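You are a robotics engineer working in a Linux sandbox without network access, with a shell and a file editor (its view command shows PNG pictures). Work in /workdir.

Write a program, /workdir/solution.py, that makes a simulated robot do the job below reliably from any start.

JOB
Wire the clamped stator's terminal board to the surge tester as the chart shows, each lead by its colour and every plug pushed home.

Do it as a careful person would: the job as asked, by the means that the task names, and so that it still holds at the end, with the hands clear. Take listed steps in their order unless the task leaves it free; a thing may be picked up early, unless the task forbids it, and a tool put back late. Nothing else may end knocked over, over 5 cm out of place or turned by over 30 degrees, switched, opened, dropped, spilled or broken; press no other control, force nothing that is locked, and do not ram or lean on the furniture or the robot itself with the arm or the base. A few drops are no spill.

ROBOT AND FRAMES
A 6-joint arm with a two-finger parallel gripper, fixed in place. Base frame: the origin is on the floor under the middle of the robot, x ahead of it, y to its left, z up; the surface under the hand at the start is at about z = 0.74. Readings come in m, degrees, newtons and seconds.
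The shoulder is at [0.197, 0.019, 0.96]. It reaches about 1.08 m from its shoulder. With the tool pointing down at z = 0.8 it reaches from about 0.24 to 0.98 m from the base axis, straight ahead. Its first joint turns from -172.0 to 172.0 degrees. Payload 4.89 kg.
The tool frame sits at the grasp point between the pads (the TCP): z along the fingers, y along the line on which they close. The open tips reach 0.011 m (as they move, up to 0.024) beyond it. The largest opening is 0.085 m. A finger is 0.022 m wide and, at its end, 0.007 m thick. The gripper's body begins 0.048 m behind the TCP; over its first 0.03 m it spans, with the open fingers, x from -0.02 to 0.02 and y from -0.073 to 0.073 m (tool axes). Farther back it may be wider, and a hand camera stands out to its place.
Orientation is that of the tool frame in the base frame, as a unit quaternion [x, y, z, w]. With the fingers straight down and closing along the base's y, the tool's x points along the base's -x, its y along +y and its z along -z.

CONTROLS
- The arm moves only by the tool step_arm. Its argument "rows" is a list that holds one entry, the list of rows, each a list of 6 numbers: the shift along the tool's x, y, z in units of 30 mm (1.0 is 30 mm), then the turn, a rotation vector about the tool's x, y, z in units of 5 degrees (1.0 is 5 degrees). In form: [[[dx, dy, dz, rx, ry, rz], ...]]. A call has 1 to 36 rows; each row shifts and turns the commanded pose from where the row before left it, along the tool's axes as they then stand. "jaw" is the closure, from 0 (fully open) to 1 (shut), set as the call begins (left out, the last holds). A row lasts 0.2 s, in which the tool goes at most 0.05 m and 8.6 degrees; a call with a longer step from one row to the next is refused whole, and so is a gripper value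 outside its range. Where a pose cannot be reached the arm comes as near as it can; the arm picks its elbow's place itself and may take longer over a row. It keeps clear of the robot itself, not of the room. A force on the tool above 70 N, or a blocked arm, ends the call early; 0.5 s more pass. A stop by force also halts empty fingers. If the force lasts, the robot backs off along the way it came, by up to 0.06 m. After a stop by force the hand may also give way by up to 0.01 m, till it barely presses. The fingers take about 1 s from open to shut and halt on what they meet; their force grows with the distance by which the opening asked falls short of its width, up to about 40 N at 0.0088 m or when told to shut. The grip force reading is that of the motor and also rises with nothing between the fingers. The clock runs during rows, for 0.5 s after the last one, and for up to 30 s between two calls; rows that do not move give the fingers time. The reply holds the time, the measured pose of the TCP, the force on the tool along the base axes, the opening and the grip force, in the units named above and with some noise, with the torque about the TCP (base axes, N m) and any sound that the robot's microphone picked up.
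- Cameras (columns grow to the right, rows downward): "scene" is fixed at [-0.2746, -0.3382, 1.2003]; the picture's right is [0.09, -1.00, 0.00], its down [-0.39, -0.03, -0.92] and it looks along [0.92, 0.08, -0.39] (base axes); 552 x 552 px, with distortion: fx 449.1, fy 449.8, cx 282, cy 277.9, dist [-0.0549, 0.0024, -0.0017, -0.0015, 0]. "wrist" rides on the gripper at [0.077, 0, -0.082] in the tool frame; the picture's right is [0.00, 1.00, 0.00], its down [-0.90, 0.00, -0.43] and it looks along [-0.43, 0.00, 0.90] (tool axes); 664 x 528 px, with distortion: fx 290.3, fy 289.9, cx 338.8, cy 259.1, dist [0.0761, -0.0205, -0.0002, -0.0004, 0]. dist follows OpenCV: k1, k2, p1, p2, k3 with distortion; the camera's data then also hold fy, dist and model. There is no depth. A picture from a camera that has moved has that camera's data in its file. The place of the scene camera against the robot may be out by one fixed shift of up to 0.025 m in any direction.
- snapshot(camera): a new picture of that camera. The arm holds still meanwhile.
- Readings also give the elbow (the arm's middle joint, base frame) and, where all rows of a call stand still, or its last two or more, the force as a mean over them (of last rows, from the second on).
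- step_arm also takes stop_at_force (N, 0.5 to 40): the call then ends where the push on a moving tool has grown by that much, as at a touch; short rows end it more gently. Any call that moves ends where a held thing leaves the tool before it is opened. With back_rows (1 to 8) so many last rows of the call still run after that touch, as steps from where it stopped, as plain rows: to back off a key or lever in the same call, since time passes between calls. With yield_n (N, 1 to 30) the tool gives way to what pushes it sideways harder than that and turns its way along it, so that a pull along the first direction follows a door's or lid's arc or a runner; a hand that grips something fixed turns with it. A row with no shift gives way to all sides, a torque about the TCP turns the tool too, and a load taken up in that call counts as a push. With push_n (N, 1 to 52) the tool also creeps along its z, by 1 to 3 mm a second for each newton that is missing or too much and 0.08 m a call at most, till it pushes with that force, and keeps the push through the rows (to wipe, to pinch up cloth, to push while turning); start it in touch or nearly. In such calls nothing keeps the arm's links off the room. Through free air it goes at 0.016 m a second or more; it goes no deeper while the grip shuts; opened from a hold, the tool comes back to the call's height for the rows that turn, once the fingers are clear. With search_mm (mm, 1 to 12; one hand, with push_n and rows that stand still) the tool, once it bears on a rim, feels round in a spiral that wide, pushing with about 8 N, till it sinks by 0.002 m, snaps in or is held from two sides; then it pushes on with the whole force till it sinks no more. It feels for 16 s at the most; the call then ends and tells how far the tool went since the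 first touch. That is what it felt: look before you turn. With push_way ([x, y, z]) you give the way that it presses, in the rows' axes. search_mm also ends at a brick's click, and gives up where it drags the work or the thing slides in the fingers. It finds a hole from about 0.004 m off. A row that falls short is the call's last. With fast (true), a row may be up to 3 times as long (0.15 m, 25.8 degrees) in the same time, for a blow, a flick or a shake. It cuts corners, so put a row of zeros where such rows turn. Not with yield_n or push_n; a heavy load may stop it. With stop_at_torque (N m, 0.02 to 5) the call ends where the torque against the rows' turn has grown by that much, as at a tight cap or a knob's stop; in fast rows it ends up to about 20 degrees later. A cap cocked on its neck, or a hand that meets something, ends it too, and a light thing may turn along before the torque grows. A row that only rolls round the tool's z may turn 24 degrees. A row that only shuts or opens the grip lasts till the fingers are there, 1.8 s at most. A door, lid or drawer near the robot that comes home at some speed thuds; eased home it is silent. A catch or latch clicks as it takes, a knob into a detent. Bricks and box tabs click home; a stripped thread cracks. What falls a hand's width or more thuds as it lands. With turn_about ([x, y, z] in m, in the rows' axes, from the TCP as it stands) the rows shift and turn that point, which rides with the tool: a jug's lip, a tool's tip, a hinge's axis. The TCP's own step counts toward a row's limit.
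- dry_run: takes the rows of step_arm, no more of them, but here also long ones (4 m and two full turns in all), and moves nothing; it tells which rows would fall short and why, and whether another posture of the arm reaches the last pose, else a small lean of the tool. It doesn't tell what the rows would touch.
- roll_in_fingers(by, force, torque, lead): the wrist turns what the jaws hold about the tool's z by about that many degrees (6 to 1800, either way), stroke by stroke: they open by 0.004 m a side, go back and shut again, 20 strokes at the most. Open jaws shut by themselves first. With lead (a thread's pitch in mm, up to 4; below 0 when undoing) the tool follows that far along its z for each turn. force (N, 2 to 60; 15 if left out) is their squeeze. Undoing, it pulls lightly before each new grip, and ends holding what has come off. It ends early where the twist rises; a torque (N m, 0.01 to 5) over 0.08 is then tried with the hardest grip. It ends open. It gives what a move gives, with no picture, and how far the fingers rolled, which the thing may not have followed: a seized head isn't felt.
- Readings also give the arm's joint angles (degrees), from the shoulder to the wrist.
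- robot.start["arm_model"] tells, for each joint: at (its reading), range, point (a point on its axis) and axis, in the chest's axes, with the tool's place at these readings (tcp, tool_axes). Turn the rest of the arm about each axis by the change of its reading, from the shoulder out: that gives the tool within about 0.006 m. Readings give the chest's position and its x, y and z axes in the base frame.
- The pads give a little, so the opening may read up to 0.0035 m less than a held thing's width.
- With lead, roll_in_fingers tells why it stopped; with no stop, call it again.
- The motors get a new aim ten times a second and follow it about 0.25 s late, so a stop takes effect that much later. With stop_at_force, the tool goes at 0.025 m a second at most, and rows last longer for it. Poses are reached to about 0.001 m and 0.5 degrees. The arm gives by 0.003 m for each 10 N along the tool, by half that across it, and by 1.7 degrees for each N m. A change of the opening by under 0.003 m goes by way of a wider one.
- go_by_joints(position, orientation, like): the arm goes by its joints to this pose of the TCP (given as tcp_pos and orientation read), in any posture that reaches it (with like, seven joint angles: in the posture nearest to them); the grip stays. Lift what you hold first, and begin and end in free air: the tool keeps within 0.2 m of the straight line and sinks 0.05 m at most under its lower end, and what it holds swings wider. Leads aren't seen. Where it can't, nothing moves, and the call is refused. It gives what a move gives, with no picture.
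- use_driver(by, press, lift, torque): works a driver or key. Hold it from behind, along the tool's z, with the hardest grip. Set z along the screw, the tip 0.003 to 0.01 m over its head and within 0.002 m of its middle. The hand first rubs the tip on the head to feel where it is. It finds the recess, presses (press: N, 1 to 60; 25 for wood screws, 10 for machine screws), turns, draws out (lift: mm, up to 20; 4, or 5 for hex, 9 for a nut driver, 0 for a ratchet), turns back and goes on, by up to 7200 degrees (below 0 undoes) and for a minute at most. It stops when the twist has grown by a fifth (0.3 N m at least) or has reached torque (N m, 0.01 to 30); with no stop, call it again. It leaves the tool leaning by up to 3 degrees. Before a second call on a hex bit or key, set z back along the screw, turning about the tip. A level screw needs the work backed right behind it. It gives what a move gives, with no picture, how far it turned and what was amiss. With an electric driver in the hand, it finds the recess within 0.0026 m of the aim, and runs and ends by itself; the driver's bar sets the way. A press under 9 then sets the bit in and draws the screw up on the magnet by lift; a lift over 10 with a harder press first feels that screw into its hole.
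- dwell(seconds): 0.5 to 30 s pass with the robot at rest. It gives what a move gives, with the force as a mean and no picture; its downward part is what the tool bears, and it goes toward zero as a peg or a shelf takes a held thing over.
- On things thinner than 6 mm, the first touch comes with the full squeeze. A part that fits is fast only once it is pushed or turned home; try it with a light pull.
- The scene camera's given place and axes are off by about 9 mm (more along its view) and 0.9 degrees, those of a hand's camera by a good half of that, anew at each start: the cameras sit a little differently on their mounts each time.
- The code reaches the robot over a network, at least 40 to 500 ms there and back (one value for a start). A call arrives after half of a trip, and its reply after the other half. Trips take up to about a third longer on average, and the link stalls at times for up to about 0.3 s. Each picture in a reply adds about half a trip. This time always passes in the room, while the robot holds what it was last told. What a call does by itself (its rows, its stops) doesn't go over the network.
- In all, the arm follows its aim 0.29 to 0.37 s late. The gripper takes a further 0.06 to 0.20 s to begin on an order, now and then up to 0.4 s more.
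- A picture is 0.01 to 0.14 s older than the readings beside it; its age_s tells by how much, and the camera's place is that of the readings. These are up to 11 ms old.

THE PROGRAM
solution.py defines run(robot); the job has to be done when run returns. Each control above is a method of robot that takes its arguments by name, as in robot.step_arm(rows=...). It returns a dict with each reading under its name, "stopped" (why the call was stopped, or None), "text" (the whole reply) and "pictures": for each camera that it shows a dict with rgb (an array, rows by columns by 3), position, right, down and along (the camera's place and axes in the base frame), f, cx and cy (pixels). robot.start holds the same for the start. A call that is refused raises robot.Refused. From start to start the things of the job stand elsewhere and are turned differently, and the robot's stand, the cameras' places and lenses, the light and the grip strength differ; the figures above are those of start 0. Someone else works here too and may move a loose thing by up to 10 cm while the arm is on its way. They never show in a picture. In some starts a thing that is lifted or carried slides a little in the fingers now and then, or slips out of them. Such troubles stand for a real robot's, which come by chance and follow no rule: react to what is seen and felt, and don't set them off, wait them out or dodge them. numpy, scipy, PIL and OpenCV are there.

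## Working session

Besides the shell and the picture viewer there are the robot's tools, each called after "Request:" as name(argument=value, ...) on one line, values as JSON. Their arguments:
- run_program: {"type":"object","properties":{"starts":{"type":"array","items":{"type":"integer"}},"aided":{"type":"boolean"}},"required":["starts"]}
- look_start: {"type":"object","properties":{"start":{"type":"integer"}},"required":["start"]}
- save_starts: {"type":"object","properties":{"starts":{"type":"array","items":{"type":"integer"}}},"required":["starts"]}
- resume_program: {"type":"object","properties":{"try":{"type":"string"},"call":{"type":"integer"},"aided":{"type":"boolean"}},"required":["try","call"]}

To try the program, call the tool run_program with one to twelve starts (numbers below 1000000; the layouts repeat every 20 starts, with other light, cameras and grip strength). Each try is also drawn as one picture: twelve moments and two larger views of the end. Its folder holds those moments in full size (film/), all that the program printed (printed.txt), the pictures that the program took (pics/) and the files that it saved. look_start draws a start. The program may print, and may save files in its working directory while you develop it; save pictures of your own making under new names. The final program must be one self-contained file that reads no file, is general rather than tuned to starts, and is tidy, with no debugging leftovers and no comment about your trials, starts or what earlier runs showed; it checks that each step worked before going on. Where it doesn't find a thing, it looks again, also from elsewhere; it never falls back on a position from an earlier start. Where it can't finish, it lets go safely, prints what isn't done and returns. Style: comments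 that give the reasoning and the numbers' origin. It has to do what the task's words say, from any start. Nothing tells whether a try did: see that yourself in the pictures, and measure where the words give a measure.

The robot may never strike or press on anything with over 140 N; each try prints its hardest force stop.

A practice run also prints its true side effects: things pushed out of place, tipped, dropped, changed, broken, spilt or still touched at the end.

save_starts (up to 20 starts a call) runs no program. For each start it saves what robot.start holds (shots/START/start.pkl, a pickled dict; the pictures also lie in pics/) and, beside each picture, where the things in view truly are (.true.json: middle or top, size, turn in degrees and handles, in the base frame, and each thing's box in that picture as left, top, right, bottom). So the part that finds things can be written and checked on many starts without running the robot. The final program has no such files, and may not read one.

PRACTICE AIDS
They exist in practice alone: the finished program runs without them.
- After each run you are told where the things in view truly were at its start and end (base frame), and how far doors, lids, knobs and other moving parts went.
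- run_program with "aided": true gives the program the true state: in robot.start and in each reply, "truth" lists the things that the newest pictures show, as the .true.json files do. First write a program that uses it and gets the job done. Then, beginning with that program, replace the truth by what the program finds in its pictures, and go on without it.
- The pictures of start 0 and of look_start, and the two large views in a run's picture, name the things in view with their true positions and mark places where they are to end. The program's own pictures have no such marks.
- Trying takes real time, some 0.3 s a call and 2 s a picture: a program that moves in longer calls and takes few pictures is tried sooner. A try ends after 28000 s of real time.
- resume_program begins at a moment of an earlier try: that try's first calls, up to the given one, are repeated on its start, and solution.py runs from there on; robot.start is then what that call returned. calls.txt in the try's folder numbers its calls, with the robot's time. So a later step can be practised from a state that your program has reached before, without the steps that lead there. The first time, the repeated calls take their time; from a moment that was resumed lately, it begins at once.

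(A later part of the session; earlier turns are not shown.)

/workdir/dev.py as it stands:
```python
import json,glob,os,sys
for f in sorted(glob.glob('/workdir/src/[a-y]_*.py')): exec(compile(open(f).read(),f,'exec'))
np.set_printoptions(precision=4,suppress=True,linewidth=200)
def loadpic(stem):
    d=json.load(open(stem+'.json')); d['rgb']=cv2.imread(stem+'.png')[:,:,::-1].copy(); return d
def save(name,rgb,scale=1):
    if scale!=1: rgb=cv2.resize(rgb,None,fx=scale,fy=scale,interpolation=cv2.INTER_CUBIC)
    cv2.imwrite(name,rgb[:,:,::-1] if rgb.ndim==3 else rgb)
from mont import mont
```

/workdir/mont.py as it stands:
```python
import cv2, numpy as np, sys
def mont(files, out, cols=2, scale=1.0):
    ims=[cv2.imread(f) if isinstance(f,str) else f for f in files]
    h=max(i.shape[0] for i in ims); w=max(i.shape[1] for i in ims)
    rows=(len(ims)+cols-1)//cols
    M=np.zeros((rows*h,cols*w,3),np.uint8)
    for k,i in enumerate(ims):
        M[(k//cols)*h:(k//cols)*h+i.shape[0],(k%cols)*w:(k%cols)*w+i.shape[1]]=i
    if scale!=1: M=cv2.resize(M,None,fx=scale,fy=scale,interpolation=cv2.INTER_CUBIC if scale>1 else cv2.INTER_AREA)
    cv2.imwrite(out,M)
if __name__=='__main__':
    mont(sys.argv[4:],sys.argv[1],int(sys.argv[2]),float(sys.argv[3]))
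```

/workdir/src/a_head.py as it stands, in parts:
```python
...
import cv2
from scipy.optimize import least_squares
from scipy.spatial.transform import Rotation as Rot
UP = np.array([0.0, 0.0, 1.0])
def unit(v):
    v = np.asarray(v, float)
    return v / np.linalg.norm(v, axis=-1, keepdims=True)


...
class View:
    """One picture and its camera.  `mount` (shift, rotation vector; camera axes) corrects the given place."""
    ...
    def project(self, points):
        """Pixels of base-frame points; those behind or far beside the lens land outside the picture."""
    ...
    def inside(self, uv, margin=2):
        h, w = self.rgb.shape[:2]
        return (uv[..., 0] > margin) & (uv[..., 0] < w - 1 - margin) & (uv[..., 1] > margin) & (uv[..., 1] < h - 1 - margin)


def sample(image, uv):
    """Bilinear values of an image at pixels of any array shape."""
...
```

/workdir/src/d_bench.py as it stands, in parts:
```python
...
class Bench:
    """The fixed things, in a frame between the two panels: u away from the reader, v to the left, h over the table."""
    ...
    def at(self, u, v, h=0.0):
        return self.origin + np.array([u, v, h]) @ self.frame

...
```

View /workdir/v/ov.png

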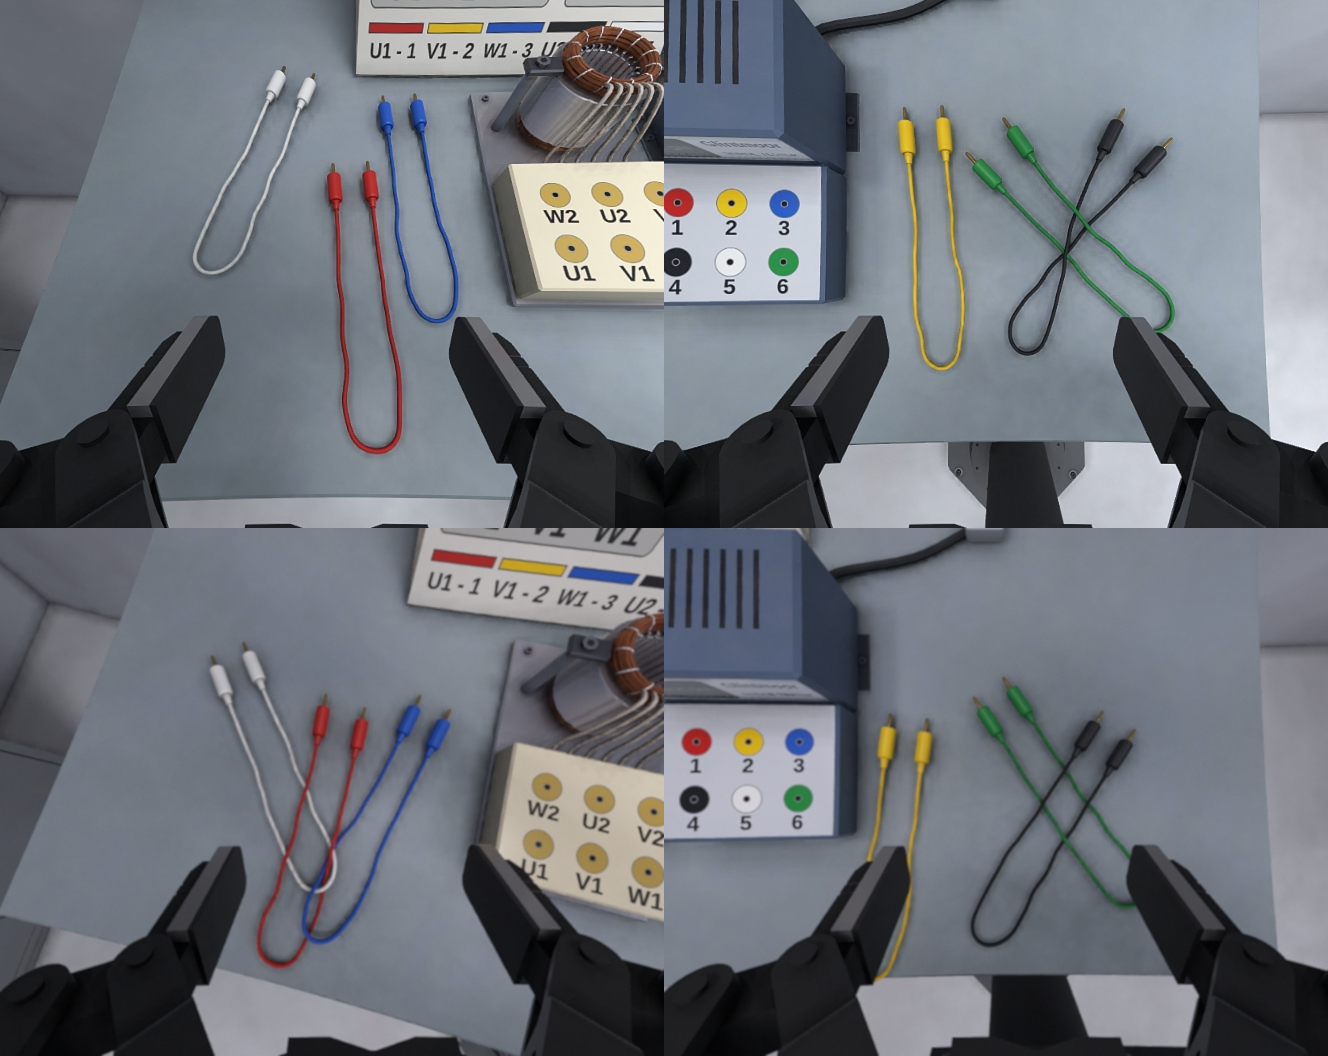

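View /workdir/v/ov2.png

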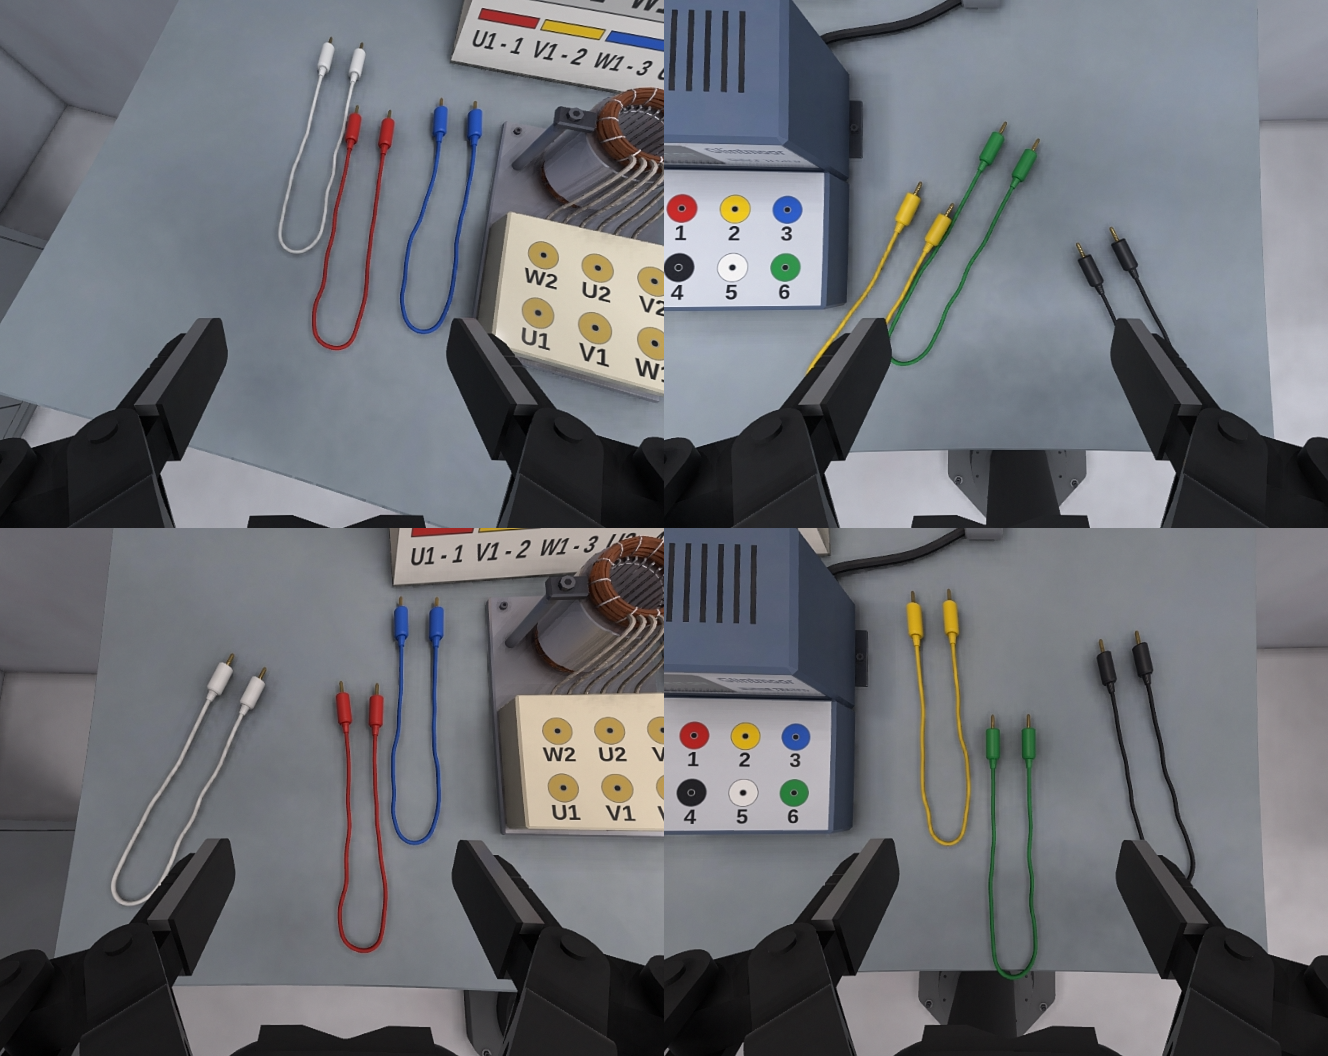

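```bash
cd /workdir && P=runs/005_start0/pics; python3 mont.py v/a.png 3 0.75 $P/015_wrist.png $P/018_wrist.png $P/020_wrist.png $P/023_wrist.png $P/029_wrist.png $P/041_wrist.png $P/045_wrist.png $P/049_wrist.png $P/028_scene.png; cat runs/005_start0/printed.txt | tail -50
```

```text
time_s: 4.4
tcp_pos: [0.3496, -0.4197, 1.0501]
orientation: [0.821, -0.425, 0.34, 0.175]
wrist_force: [0.6, -0.1, -0.3]
wrist_torque: [0.01, 0.0, -0.04]
width: 0.0851
gripper_force: 0.0
joint angles: [-79.0, 0.7, 0.0, 103.5, -33.5, -73.0, -17.6]
elbow: [0.0698, -0.0037, 1.3832]
chest position: [-0.0, -0.0001, 0.96]
chest axes: [[1.0, 0.0, 0.0], [0.0, 1.0, 0.0], [0.0, 0.0, 1.0]]
table t 7.9 err [-0.8 -1.6 -0.2] [-0.22  0.06 -0.38] F [-0.8, -0.2, 0.4] w 0.0146 0.1 [-87.3, 31.3, 0.0, 115.1, 19.5, -72.2, -13.1] None ['mean force: [0.06, -0.72, -0.21]']
touch0.004 t 9.6 err [-0.7 -1.6 -0.3] [-0.19  0.11 -0.32] F [0.2, 0.5, 0.8] w 0.0146 0.1 [-87.3, 32.7, 0.0, 115.2, 21.0, -72.2, -13.1] None ['mean force: [0.08, -0.03, -0.09]']
touch0.002 t 11.2 err [-0.6 -1.8 -0.3] [-0.19  0.11 -0.32] F [0.1, 0.6, -0.5] w 0.0146 0.0 [-87.3, 32.9, 0.0, 115.2, 21.3, -72.2, -13.1] None ['mean force: [0.0, 0.25, 0.07]']
touch0.001 t 12.8 err [-0.6 -1.8  0.7] [-0.22  0.06 -0.38] F [-0.2, -0.2, 0.2] w 0.0146 0.1 [-87.3, 32.9, 0.0, 115.2, 21.3, -72.2, -13.1] None ['mean force: [0.18, -0.01, -0.03]']
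touch0 t 14.5 err [-1.  -0.9  0. ] [-0.22  0.06 -0.38] F [0.3, 0.3, -0.3] w 0.0146 0.0 [-87.3, 33.1, 0.0, 115.4, 21.6, -72.2, -13.1] None ['mean force: [-0.13, -0.05, 0.22]']
touch-0.001 t 16.2 err [-1.  -0.9  1. ] [-0.22  0.06 -0.38] F [0.3, -0.1, -0.5] w 0.0146 0.0 [-87.3, 33.1, 0.0, 115.4, 21.6, -72.2, -13.1] None ['mean force: [0.04, 0.5, 0.09]']
touch-0.002 t 17.8 err [-0.9 -0.7  1.2] [-0.25  0.02 -0.29] F [0.0, -0.8, 0.5] w 0.0146 0.1 [-87.3, 33.2, 0.0, 115.4, 21.7, -72.2, -13.1] None ['mean force: [0.15, 0.16, 0.47]']
touch-0.003 t 19.5 err [-1.  -0.7  2.1] [-0.38 -0.08 -0.23] F [-0.4, 0.5, 6.5] w 0.0146 0.5 [-87.3, 33.2, 0.0, 115.5, 22.1, -72.0, -13.1] None ['mean force: [-0.14, 0.64, 5.75]']
above t 22.2 err [ 1.6  2.1 -3.3] [ 0.16  0.   -0.3 ] F [0.2, 0.8, -1.0] w 0.0322 0.0 [-61.7, 33.4, 0.0, 103.0, 11.2, -92.8, 2.1] None ['mean force: [-0.01, 0.43, -0.09]']
down t 24.6 err [-1.3 -1.4  1.8] [0.12 0.03 0.14] F [-0.3, -0.2, 0.4] w 0.0322 0.1 [-62.5, 38.1, 0.0, 103.8, 16.7, -91.8, 1.4] None ['mean force: [0.01, -0.02, 0.08]']
shut t 26.6 err [-1.3 -1.4  1.8] [0.12 0.03 0.14] F [0.1, -0.9, -0.4] w 0.0149 39.5 [-62.5, 38.1, 0.0, 103.8, 16.7, -91.8, 1.4] None ['mean force: [0.15, -0.07, -0.02]']
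lift t 28.7 err [ 1.1 -0.2 -0.1] [0.12 0.03 0.14] F [-0.7, -0.6, -0.6] w 0.0149 40.3 [-62.1, 28.5, 0.0, 100.9, 4.2, -92.1, 1.6] None []
[{'name': 'yellow plug', 'centre': [0.518, -0.514, 0.748], 'size': [0.015, 0.015, 0.058], 'yaw': -155.0, 'tilt': 90, 'foot_top_z': [0.738, 0.757]}, {'name': 'yellow plug', 'centre': [0.481, -0.531, 0.846], 'size': [0.015, 0.015, 0.058], 'yaw': -156.0, 'tilt': 90, 'foot_top_z': [0.837, 0.854]}] [0.4722, -0.5122, 0.8637] [0.749, -0.476, 0.389, 0.247]
[-57.65632845  25.81366208 101.93604785 -21.73007509 -71.97083114
 152.30030277]
half t 33.0 err [ 0.3 -0.6 -0.7] [-0.09  0.15 -0.04] F [-1.3, 0.5, -1.1] w 0.0149 40.1 [-62.6, 20.6, 0.0, 100.1, -15.7, -77.8, 77.2] None []
over t 37.8 err [-0.7  0.6 -0.1] [0.01 0.06 0.04] F [-0.2, -0.3, -0.9] w 0.0149 40.2 [-57.7, 25.8, 0.0, 102.1, -21.7, -72.0, 152.2] None ['mean force: [0.07, 0.14, 0.23]']
[{'name': 'yellow plug', 'centre': [0.529, -0.513, 0.748], 'size': [0.015, 0.015, 0.058], 'yaw': 18.0, 'tilt': 90, 'foot_top_z': [0.739, 0.757]}, {'name': 'yellow plug', 'centre': [0.534, -0.339, 0.833], 'size': [0.015, 0.015, 0.058], 'yaw': 56.0, 'tilt': 1, 'foot_top_z': [0.804, 0.862]}] [0.5171, -0.3319, 0.8534] [0.206, 0.931, -0.065, 0.293] [ 0.53258107 -0.33938849  0.7825    ]
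h0.042 t 40.1 err [-1.3  0.3  0.2] [-0.15  0.21 -0.14] F [-0.8, 0.4, -0.4] w 0.0149 39.4 [-57.7, 27.2, 0.0, 103.0, -19.3, -72.1, 152.3] None ['mean force: [0.0, -0.45, -0.54]']
[{'name': 'yellow plug', 'centre': [0.528, -0.513, 0.748], 'size': [0.015, 0.015, 0.058], 'yaw': 19.0, 'tilt': 90, 'foot_top_z': [0.739, 0.756]}, {'name': 'yellow plug', 'centre': [0.533, -0.34, 0.815], 'size': [0.015, 0.015, 0.058], 'yaw': 56.0, 'tilt': 1, 'foot_top_z': [0.786, 0.844]}]
h0.038 t 41.7 err [-1.2  0.2 -0.1] [-0.15  0.21 -0.14] F [0.5, -0.4, -0.6] w 0.0149 39.5 [-57.7, 27.6, 0.0, 103.1, -18.7, -72.1, 152.3] None ['mean force: [0.0, -0.42, -0.4]']
[{'name': 'yellow plug', 'centre': [0.528, -0.513, 0.748], 'size': [0.015, 0.015, 0.058], 'yaw': 19.0, 'tilt': 90, 'foot_top_z': [0.74, 0.756]}, {'name': 'yellow plug', 'centre': [0.533, -0.34, 0.811], 'size': [0.015, 0.015, 0.058], 'yaw': 56.0, 'tilt': 1, 'foot_top_z': [0.782, 0.84]}]
h0.034 t 43.4 err [-1.6  0.3 -0.1] [-0.07  0.08 -0.1 ] F [-0.7, 0.5, 1.0] w 0.0149 39.8 [-57.7, 28.0, 0.0, 103.3, -18.3, -72.1, 152.3] None ['mean force: [-0.4, 0.41, -0.01]']
[{'name': 'yellow plug', 'centre': [0.528, -0.513, 0.748], 'size': [0.015, 0.015, 0.058], 'yaw': 19.0, 'tilt': 90, 'foot_top_z': [0.74, 0.756]}, {'name': 'yellow plug', 'centre': [0.533, -0.34, 0.807], 'size': [0.015, 0.015, 0.058], 'yaw': 56.0, 'tilt': 1, 'foot_top_z': [0.778, 0.836]}]
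h0.03 t 45.0 err [-1.9  0.9  1.1] [-0.02 -0.05  0.05] F [-0.6, 1.6, 3.8] w 0.0149 39.8 [-57.8, 28.2, 0.0, 103.6, -17.8, -72.0, 152.2] None ['mean force: [-0.56, 1.21, 2.79]']
[{'name': 'yellow plug', 'centre': [0.528, -0.513, 0.748], 'size': [0.015, 0.015, 0.058], 'yaw': 19.0, 'tilt': 90, 'foot_top_z': [0.74, 0.755]}, {'name': 'yellow plug', 'centre': [0.532, -0.339, 0.804], 'size': [0.015, 0.015, 0.058], 'yaw': 56.0, 'tilt': 1, 'foot_top_z': [0.775, 0.833]}]
h0.027 t 46.7 err [-1.6  0.9  0.8] [ 0.07  0.16 -0.07] F [-3.0, 1.7, 1.7] w 0.0149 39.2 [-57.7, 28.6, 0.0, 103.5, -17.6, -72.1, 152.2] None ['mean force: [-2.13, 2.17, 2.76]']
[{'name': 'yellow plug', 'centre': [0.528, -0.513, 0.748], 'size': [0.015, 0.015, 0.058], 'yaw': 19.0, 'tilt': 90, 'foot_top_z': [0.74, 0.755]}, {'name': 'yellow plug', 'centre': [0.533, -0.339, 0.8], 'size': [0.015, 0.015, 0.058], 'yaw': 56.0, 'tilt': 1, 'foot_top_z': [0.771, 0.83]}]
h0.024 t 48.3 err [-1.5  0.9  1.5] [0.01 0.06 0.04] F [-2.4, 2.4, 6.6] w 0.0149 40.0 [-57.7, 28.8, 0.0, 103.7, -17.1, -72.0, 152.2] None ['mean force: [-2.72, 2.19, 6.57]']
[{'name': 'yellow plug', 'centre': [0.528, -0.513, 0.748], 'size': [0.015, 0.015, 0.058], 'yaw': 19.0, 'tilt': 90, 'foot_top_z': [0.74, 0.755]}, {'name': 'yellow plug', 'centre': [0.533, -0.339, 0.799], 'size': [0.015, 0.015, 0.058], 'yaw': 56.0, 'tilt': 1, 'foot_top_z': [0.769, 0.828]}]
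h0.022 t 50.0 err [-1.3  0.7  2.7] [ 0.07 -0.18  0.09] F [-3.2, 2.3, 8.6] w 0.0149 39.4 [-57.8, 28.8, 0.0, 103.8, -16.8, -71.8, 152.2] None ['mean force: [-2.68, 2.34, 9.15]']
[{'name': 'yellow plug', 'centre': [0.528, -0.513, 0.748], 'size': [0.015, 0.015, 0.058], 'yaw': 19.0, 'tilt': 90, 'foot_top_z': [0.74, 0.755]}, {'name': 'yellow plug', 'centre': [0.533, -0.339, 0.798], 'size': [0.015, 0.015, 0.058], 'yaw': 56.0, 'tilt': 1, 'foot_top_z': [0.768, 0.827]}]
h0.02 t 51.6 err [-1.4  0.7  3.9] [-0.07 -0.29  0.04] F [-2.7, 2.4, 11.8] w 0.0149 39.9 [-57.9, 28.9, 0.0, 103.9, -16.5, -71.6, 152.2] None ['mean force: [-2.69, 2.55, 12.11]']
[{'name': 'yellow plug', 'centre': [0.528, -0.513, 0.748], 'size': [0.015, 0.015, 0.058], 'yaw': 19.0, 'tilt': 90, 'foot_top_z': [0.74, 0.755]}, {'name': 'yellow plug', 'centre': [0.533, -0.339, 0.797], 'size': [0.015, 0.015, 0.058], 'yaw': 56.0, 'tilt': 1, 'foot_top_z': [0.768, 0.826]}]
h0.018 t 53.2 err [-1.1  0.8  3. ] [-0.04 -0.15  0.06] F [-1.9, 2.0, 8.5] w 0.0149 39.0 [-57.8, 29.2, 0.0, 104.0, -16.3, -71.7, 152.2] None ['mean force: [-2.75, 2.76, 9.09]', 'heard: snap']
[{'name': 'yellow plug', 'centre': [0.528, -0.513, 0.748], 'size': [0.015, 0.015, 0.058], 'yaw': 19.0, 'tilt': 90, 'foot_top_z': [0.74, 0.755]}, {'name': 'yellow plug', 'centre': [0.533, -0.339, 0.794], 'size': [0.015, 0.015, 0.058], 'yaw': 56.0, 'tilt': 2, 'foot_top_z': [0.765, 0.823]}]
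open t 55.6 err [-1.1  0.9  3. ] [-0.02 -0.05  0.05] F [0.9, -0.2, 0.5] w 0.0297 0.0 [-57.8, 29.1, 0.0, 104.0, -16.3, -71.9, 152.2] None ['mean force: [0.21, -0.1, 0.19]']
back t 56.8 err [ 0.2 -0.9 -5.3] [-0.04 -0.15  0.06] F [-0.2, -0.2, -0.1] w 0.0297 0.0 [-60.5, 22.1, 0.0, 107.8, -20.3, -70.5, 149.7] None []
look t 63.1 err [ 1.1 -0.3  3.3] [-0.13  0.03  0.07] F [0.3, -0.5, 0.2] w 0.0297 0.0 [-56.7, 5.4, 0.0, 103.2, -36.8, -83.4, -9.8] None []
```

View /workdir/v/a.png

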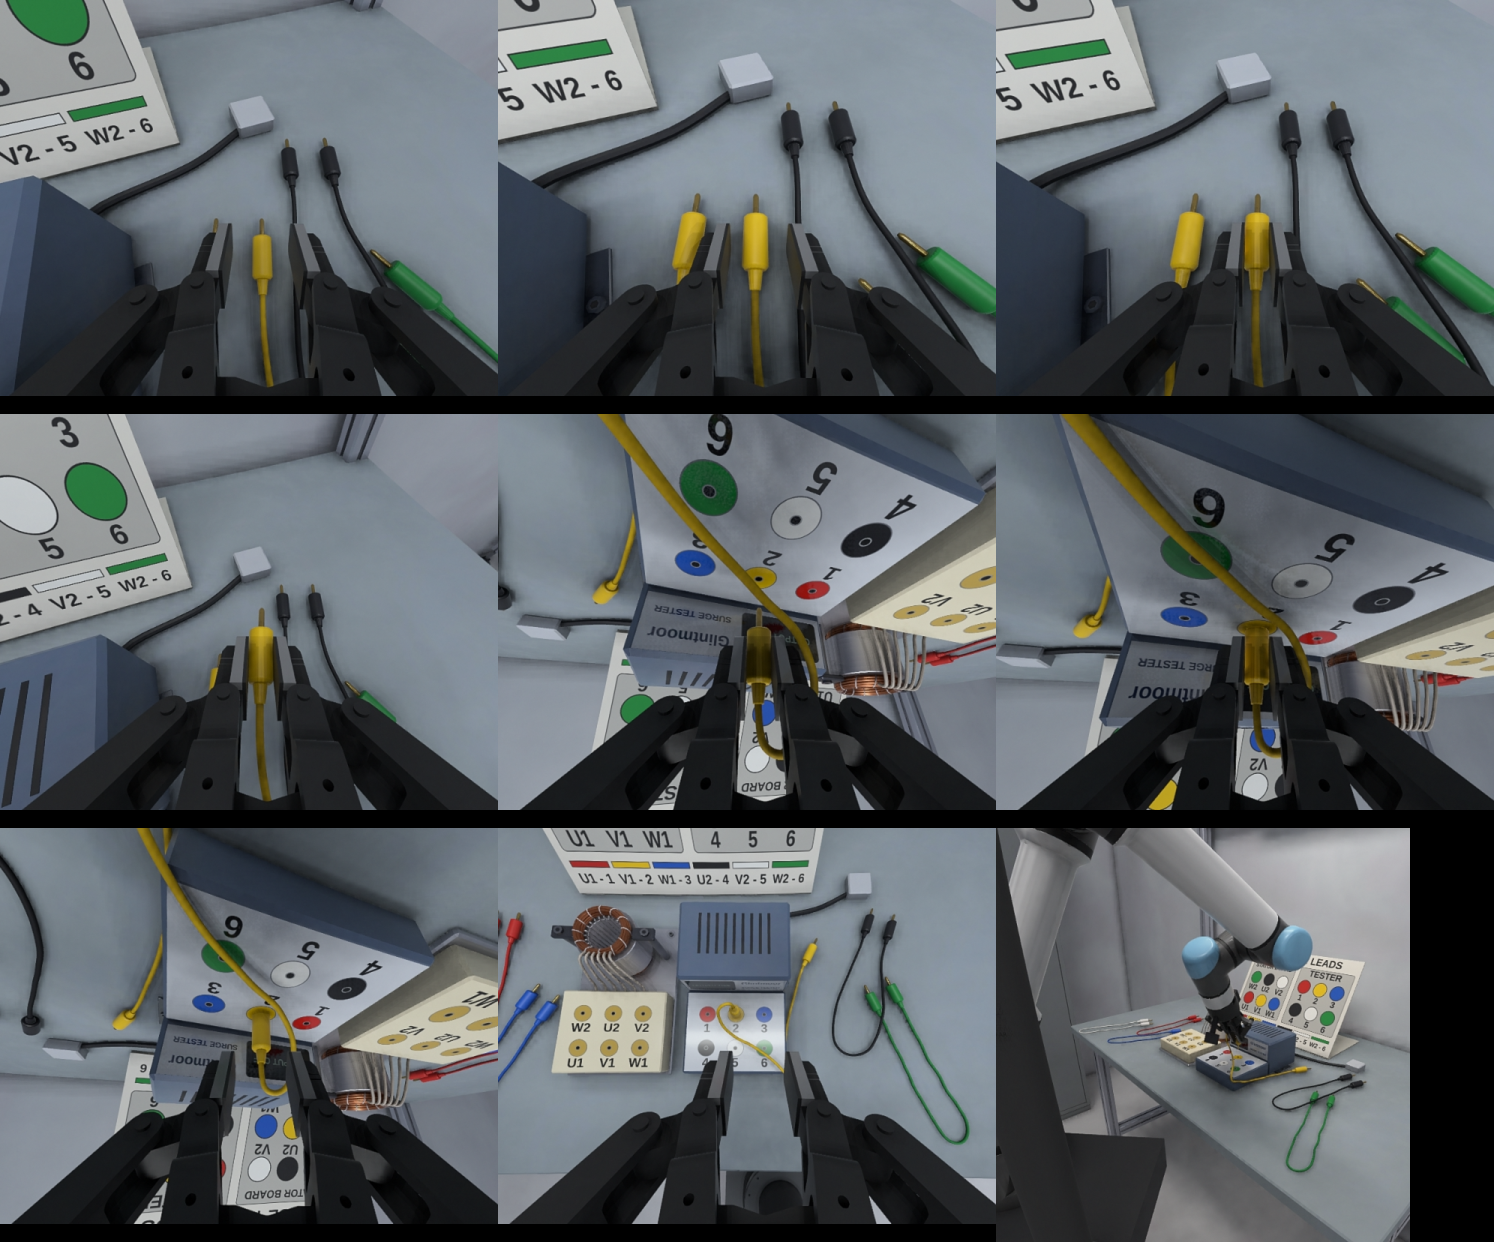

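```bash
cd /workdir && cat > t1.py <<'E'
from dev import *
import re
def truths(run):
    out={}
    last=None
    for l in open(run+'/log.jsonl'):
        r=json.loads(l)
        if r.get('truth') is not None: last=r['truth']
        if r['name']=='snapshot': out[r['call']]=last
    return out
def mount(run):
    t=open(run+'/printed.txt').read()
    m=re.search(r'survey \d+ [\d.]+ \[([^\]]*)\]',t); return np.array(m.group(1).split(),float)
if __name__=='__main__':
  for s in (1,3,14,15,17):
    run=f'runs/006_start{s}'; T=truths(run); M=mount(run)
    for c in sorted(T)[-2:]:
        v=View(loadpic(f'{run}/pics/{c:03d}_wrist'),M)
        seen=set()
        for t in T[c]:
            if 'plug' in t['name'] and t['name'] not in seen:
                uv=v.project(np.array(t['centre']))
                if not v.inside(uv,20): continue
                seen.add(t['name'])
                x,y=uv.round().astype(int)
                print(s,c,t['name'],v.rgb[y-2:y+3,x-3:x+4].reshape(-1,3).mean(0).round(), np.median(v.rgb[y-20:y+20,x-20:x+20].reshape(-1,3),0))
E
python3 t1.py; python3 mont.py v/a.png 2 1 $(ls runs/006_start17/pics/*wrist.png | tail -2)
```

```text
Traceback (most recent call last):
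  File "/workdir/t1.py", line 18, in <module>
    v=View(loadpic(f'{run}/pics/{c:03d}_wrist'),M)
           ~~~~~~~^^^^^^^^^^^^^^^^^^^^^^^^^^^^^
  File "/workdir/dev.py", line 5, in loadpic
    d=json.load(open(stem+'.json')); d['rgb']=cv2.imread(stem+'.png')[:,:,::-1].copy(); return d
                ~~~~^^^^^^^^^^^^^^
FileNotFoundError: [Errno 2] No such file or directory: 'runs/006_start1/pics/013_wrist.json'
```

View /workdir/v/a.png

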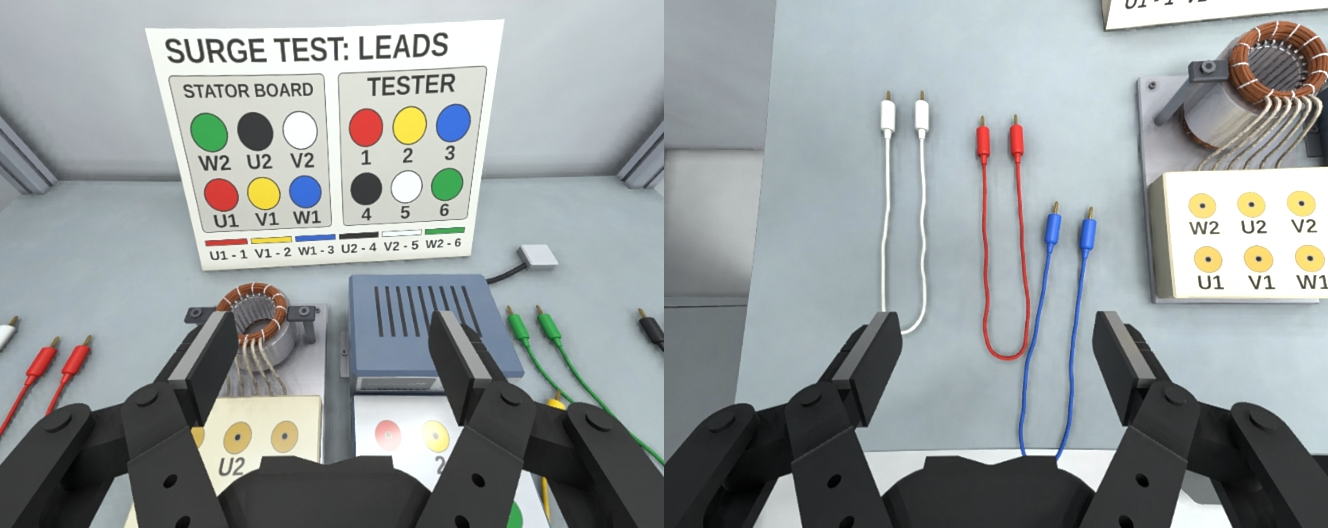

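```bash
cd /workdir && cat runs/006_start1/calls.txt | cut -c1-150; cat >> dev.py <<'E'
import re
def runpics(run):
    """list of (stem, truth, last reading) for each snapshot of a run"""
    stems=[f[:-4] for f in sorted(glob.glob(run+'/pics/*.png')) if '/000_' not in f]
    out=[];last=None;rd=None
    for l in open(run+'/log.jsonl'):
        r=json.loads(l)
        if r.get('truth') is not None: last=r['truth']
        if 'tcp_pos' in r: rd=r
        if r['name']=='snapshot' and len(out)<len(stems): out.append((stems[len(out)],last,rd))
    return out
def runsurvey(run):
    t=open(run+'/printed.txt').read()
    l=[l for l in t.split('\n') if ' survey ' in l][0]
    g=re.findall(r'\[([^\[\]]*)\]',l)
    f=lambda s:np.array(s.replace(',',' ').split(),float)
    return f(g[1]),Bench([f(g[2]),f(g[3])])
E
cat > t1.py <<'E'
from dev import *
for s in (1,3,14,15,17):
    run=f'runs/006_start{s}'; M,b=runsurvey(run)
    for stem,T,rd in runpics(run)[-2:]:
        v=View(loadpic(stem),M)
        seen=set()
        for t in T:
            if 'plug' in t['name'] and t['name'] not in seen:
                uv=v.project(np.array(t['centre']))
                if not v.inside(uv,20): continue
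                seen.add(t['name'])
                x,y=uv.round().astype(int)
                print(s,t['name'],v.rgb[y-2:y+3,x-3:x+4].reshape(-1,3).mean(0).round(), np.median(v.rgb[y-20:y+20,x-20:x+20].reshape(-1,3),0))
E
python3 t1.py
```

```text
1 6.0 s go_by_joints
2 8.1 s step_arm
3 8.2 s snapshot
4 11.6 s step_arm
5 11.7 s snapshot
6 14.8 s step_arm
7 14.9 s snapshot
8 18.0 s step_arm
9 18.2 s snapshot
10 21.8 s step_arm
11 22.0 s snapshot
12 25.5 s step_arm
13 25.6 s snapshot
14 30.9 s step_arm
15 31.0 s snapshot
1 red plug [166.  45.  44.] [125.  119.5 128. ]
1 blue plug [ 37.  74. 157.] [120. 130. 150.]
1 white plug [214. 216. 219.] [126. 135. 145.]
1 yellow plug [223. 187.  41.] [128. 136. 126.]
1 black plug [44. 46. 51.] [103. 110. 119.]
3 red plug [161.  44.  41.] [110.  96. 100.]
3 blue plug [ 39.  74. 154.] [107. 110. 128.]
3 white plug [196. 190. 187.] [102.  104.5 109. ]
3 yellow plug [205. 163.  29.] [117.  119.  105.5]
3 black plug [42. 40. 43.] [ 93.  95. 100.]
14 red plug [152.  46.  46.] [105.   97.5 105. ]
14 blue plug [ 42.  74. 154.] [ 89.  94. 121.]
14 white plug [181. 180. 185.] [105. 111. 120.]
14 yellow plug [197. 164.  50.] [101. 104.  92.]
14 black plug [37. 37. 42.] [79. 83. 89.]
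15 red plug [164.  41.  41.] [119. 109. 119.]
15 blue plug [ 38.  78. 168.] [109. 117. 139.]
15 white plug [205. 205. 209.] [123. 131. 142.]
15 yellow plug [218. 183.  61.] [127. 131. 107.]
15 black plug [55. 56. 61.] [101. 108. 116.]
17 red plug [196.  54.  50.] [159. 121. 125.]
17 yellow plug [51. 50. 49.] [52. 53. 52.]
17 blue plug [39. 40. 39.] [41.5 42.  42. ]
17 red plug [235.  67.  63.] [179. 172. 177.]
17 blue plug [ 77. 124. 229.] [156. 168. 184.]
17 white plug [255. 255. 255.] [166. 178. 182.]
```

```bash
cd /workdir && python3 - <<'E'
from dev import *
P='runs/005_start0/pics/'
ims=[]
for f,(x0,y0) in (('018',(220,230)),('023',(280,230)),('029',(280,230)),('018',(520,290)),('018',(360,110)),('045',(280,220))):
    im=cv2.imread(P+f+'_wrist.png')[y0:y0+170,x0:x0+140]
    ims.append(cv2.resize(im,None,fx=3.4,fy=3.4,interpolation=cv2.INTER_CUBIC))
mont(ims,'v/a.png',3)
E
```

```text
(no output)
```

View /workdir/v/a.png

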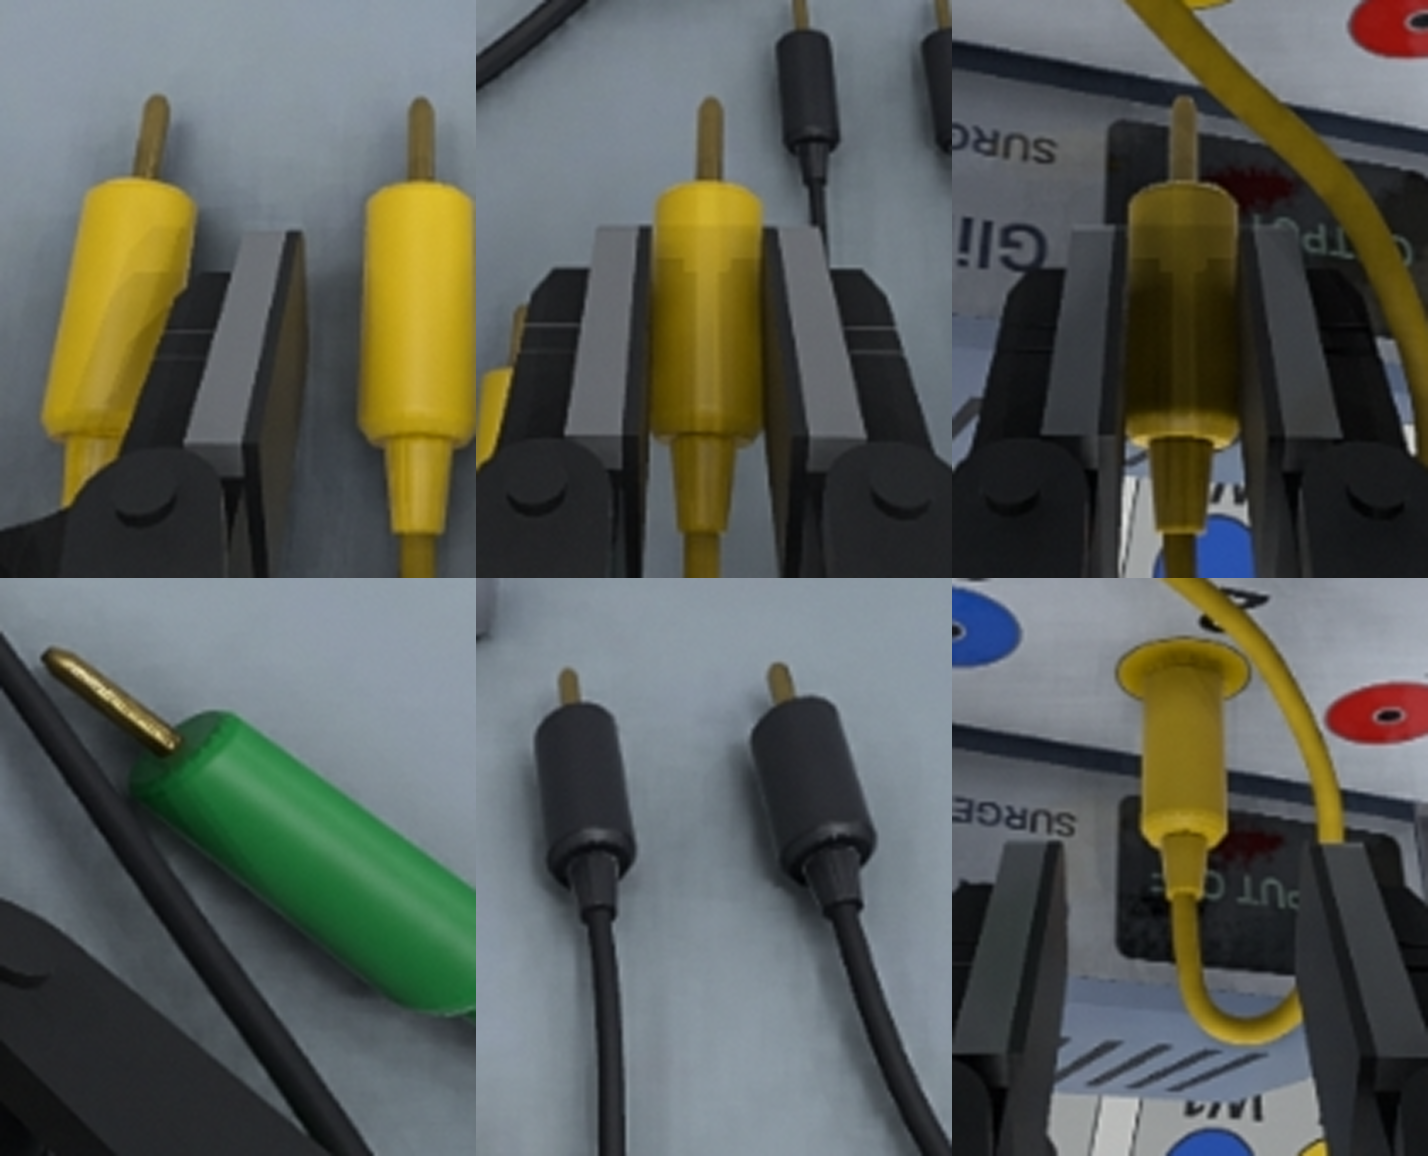

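```bash
cd /workdir && cat > src/e_chart.py <<'E'

# ---------------------------------------------------------------- colours and the chart

COLOURS = ("red", "yellow", "blue", "green", "white", "black")


def ramp(x, low, high):
    return np.clip((x - low) / (high - low), 0, 1)


def likeness(rgb, ground):
    """How much each pixel looks like each lead's colour (0 to 1, last axis in the order of COLOURS).

    The four hues go by their excess over the other channels, which shade hardly changes; each ramp begins
    above what the bench's greys, the blue housing and the cream board give.  White and black go by
    brightness against `ground`."""
    r, g, b = np.moveaxis(np.asarray(rgb, np.float32), -1, 0)
    top = np.maximum(np.maximum(r, g), b) + 8
    plain = ramp((top - 8 - np.minimum(np.minimum(r, g), b)) / (top + 25), 0.26, 0.16)
    light = (r + g + b) / 3 / ground
    return np.stack([ramp((r - np.maximum(g, b)) / top, 0.15, 0.5),
                     ramp((np.minimum(r, g) - b) / top, 0.17, 0.48),
                     ramp((b - np.maximum(r, g)) / top, 0.2, 0.4),
                     ramp((g - np.maximum(r, b)) / top, 0.08, 0.3),
                     ramp(light, 1.08, 1.3) * plain,
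                     ramp(light, 0.72, 0.52) * plain], -1)


def name_colours(six):
    """One colour name for each of six patches that show the six colours, and the worst patch's likeness."""
    six = np.asarray(six, float)
    like = likeness(six, 0.62 * six.mean(1).max())
    index = linear_sum_assignment(-like)[1]
    return [COLOURS[i] for i in index], like[np.arange(6), index].min()


def read_chart(view, bench):
    """The colours of the chart's left and right group of six discs, each in reading order, or None."""
    smooth = cv2.GaussianBlur(view.rgb.astype(np.float32), (0, 0), 1.0)
    slope = np.linalg.norm(np.concatenate(np.gradient(smooth, axis=(0, 1)), -1), axis=-1)
    # The card stands behind the units and leans back; a rough plane is enough to tell rows, columns and roundness.
    foot, rise = bench.at(0.26, 0), unit(UP + 0.5 * bench.away)
    normal = np.cross(bench.left, rise)
    discs = []
    for limit in (6, 9, 4, 13):
        count, labels, stats, _ = cv2.connectedComponentsWithStats((slope < limit).astype(np.uint8), connectivity=4)
        for k in np.flatnonzero((stats[:, 4] > 120) & (stats[:, 4] < 4000)):
            pixels = np.argwhere(labels == k)[:, ::-1]
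            rays = view.rays(pixels)
            on_card = view.pos + rays * ((foot - view.pos) @ normal / (rays @ normal))[:, None] - foot
            flat = np.c_[on_card @ -bench.left, on_card @ rise]
            across = 4 * np.sqrt(np.linalg.eigvalsh(np.cov(flat.T)))
            filled = len(pixels) / (4 * np.pi * np.sqrt(np.linalg.det(np.cov(pixels.T))) + 1e-9)
            middle = flat.mean(0)
            if (filled > 0.975 and across[0] > max(0.025, 0.7 * across[1]) and across[1] < 0.07 and middle[1] > 0.03
                    and all(np.linalg.norm(middle - d[0]) > 0.02 for d in discs)):
                discs.append((middle, np.median(view.rgb[labels == k], axis=0)))
        if len(discs) >= 12:
            break
    if len(discs) != 12:
        return None
    discs.sort(key=lambda d: d[0][0])
    groups = []
    for group in (discs[:6], discs[6:]):
        group.sort(key=lambda d: -d[0][1])
        names, worst = name_colours([d[1] for row in (group[:3], group[3:]) for d in sorted(row, key=lambda d: d[0][0])])
        if worst < 0.4:
            return None
        groups.append(names)
    return groups
E
sed -i 's/from scipy.optimize import least_squares/from scipy.optimize import least_squares, linear_sum_assignment/' src/a_head.py
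cat > t2.py <<'E'
from dev import *
import time
for s in (1,3,14,15,17):
    run=f'runs/006_start{s}'; M,b=runsurvey(run)
    P=runpics(run)
    v=View(loadpic(P[4][0]),M); t=time.time()
    print(s,read_chart(v,b),time.time()-t)
    for k in range(4):
        v=View(loadpic(P[k][0]),M)
        a=np.linspace(0,6.28,24); pts=b.sockets[6:,None]+0.008*np.c_[np.cos(a),np.sin(a),0*a]
        print('   ',name_colours(np.median(sample(v.rgb.astype(np.float32),v.project(pts)),axis=1)))
E
python3 t2.py
```

```text
1 [['green', 'black', 'white', 'red', 'yellow', 'blue'], ['red', 'yellow', 'blue', 'black', 'white', 'green']] 0.16869091987609863
    (['red', 'yellow', 'blue', 'black', 'white', 'green'], np.float64(0.0))
    (['red', 'yellow', 'blue', 'black', 'white', 'green'], np.float64(1.0))
    (['red', 'yellow', 'blue', 'black', 'white', 'green'], np.float64(0.0))
    (['red', 'yellow', 'blue', 'black', 'white', 'green'], np.float64(1.0))
3 [['green', 'black', 'white', 'red', 'yellow', 'blue'], ['red', 'yellow', 'blue', 'black', 'white', 'green']] 0.1704552173614502
    (['red', 'yellow', 'blue', 'black', 'white', 'green'], np.float64(0.0))
    (['red', 'yellow', 'blue', 'black', 'white', 'green'], np.float64(1.0))
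    (['red', 'yellow', 'blue', 'black', 'white', 'green'], np.float64(0.0))
    (['red', 'yellow', 'blue', 'black', 'white', 'green'], np.float64(1.0))
14 [['green', 'black', 'white', 'red', 'yellow', 'blue'], ['red', 'yellow', 'blue', 'black', 'white', 'green']] 0.13537144660949707
    (['red', 'yellow', 'blue', 'white', 'black', 'green'], np.float64(0.0))
    (['red', 'yellow', 'blue', 'black', 'white', 'green'], np.float64(1.0))
    (['red', 'yellow', 'blue', 'black', 'white', 'green'], np.float64(0.0))
    (['red', 'yellow', 'blue', 'black', 'white', 'green'], np.float64(1.0))
15 [['green', 'black', 'white', 'red', 'yellow', 'blue'], ['red', 'yellow', 'blue', 'black', 'white', 'green']] 0.16664671897888184
    (['red', 'yellow', 'blue', 'black', 'white', 'green'], np.float64(0.0))
    (['red', 'yellow', 'blue', 'black', 'white', 'green'], np.float64(1.0))
    (['red', 'yellow', 'blue', 'black', 'white', 'green'], np.float64(0.0))
    (['red', 'yellow', 'blue', 'black', 'white', 'green'], np.float64(1.0))
17 [['green', 'black', 'white', 'red', 'yellow', 'blue'], ['red', 'yellow', 'blue', 'black', 'white', 'green']] 0.16480159759521484
    (['red', 'yellow', 'blue', 'black', 'white', 'green'], np.float64(0.0))
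    (['red', 'yellow', 'blue', 'black', 'white', 'green'], np.float64(1.0))
    (['red', 'yellow', 'blue', 'black', 'white', 'green'], np.float64(0.0))
    (['red', 'yellow', 'blue', 'black', 'white', 'green'], np.float64(1.0))
```

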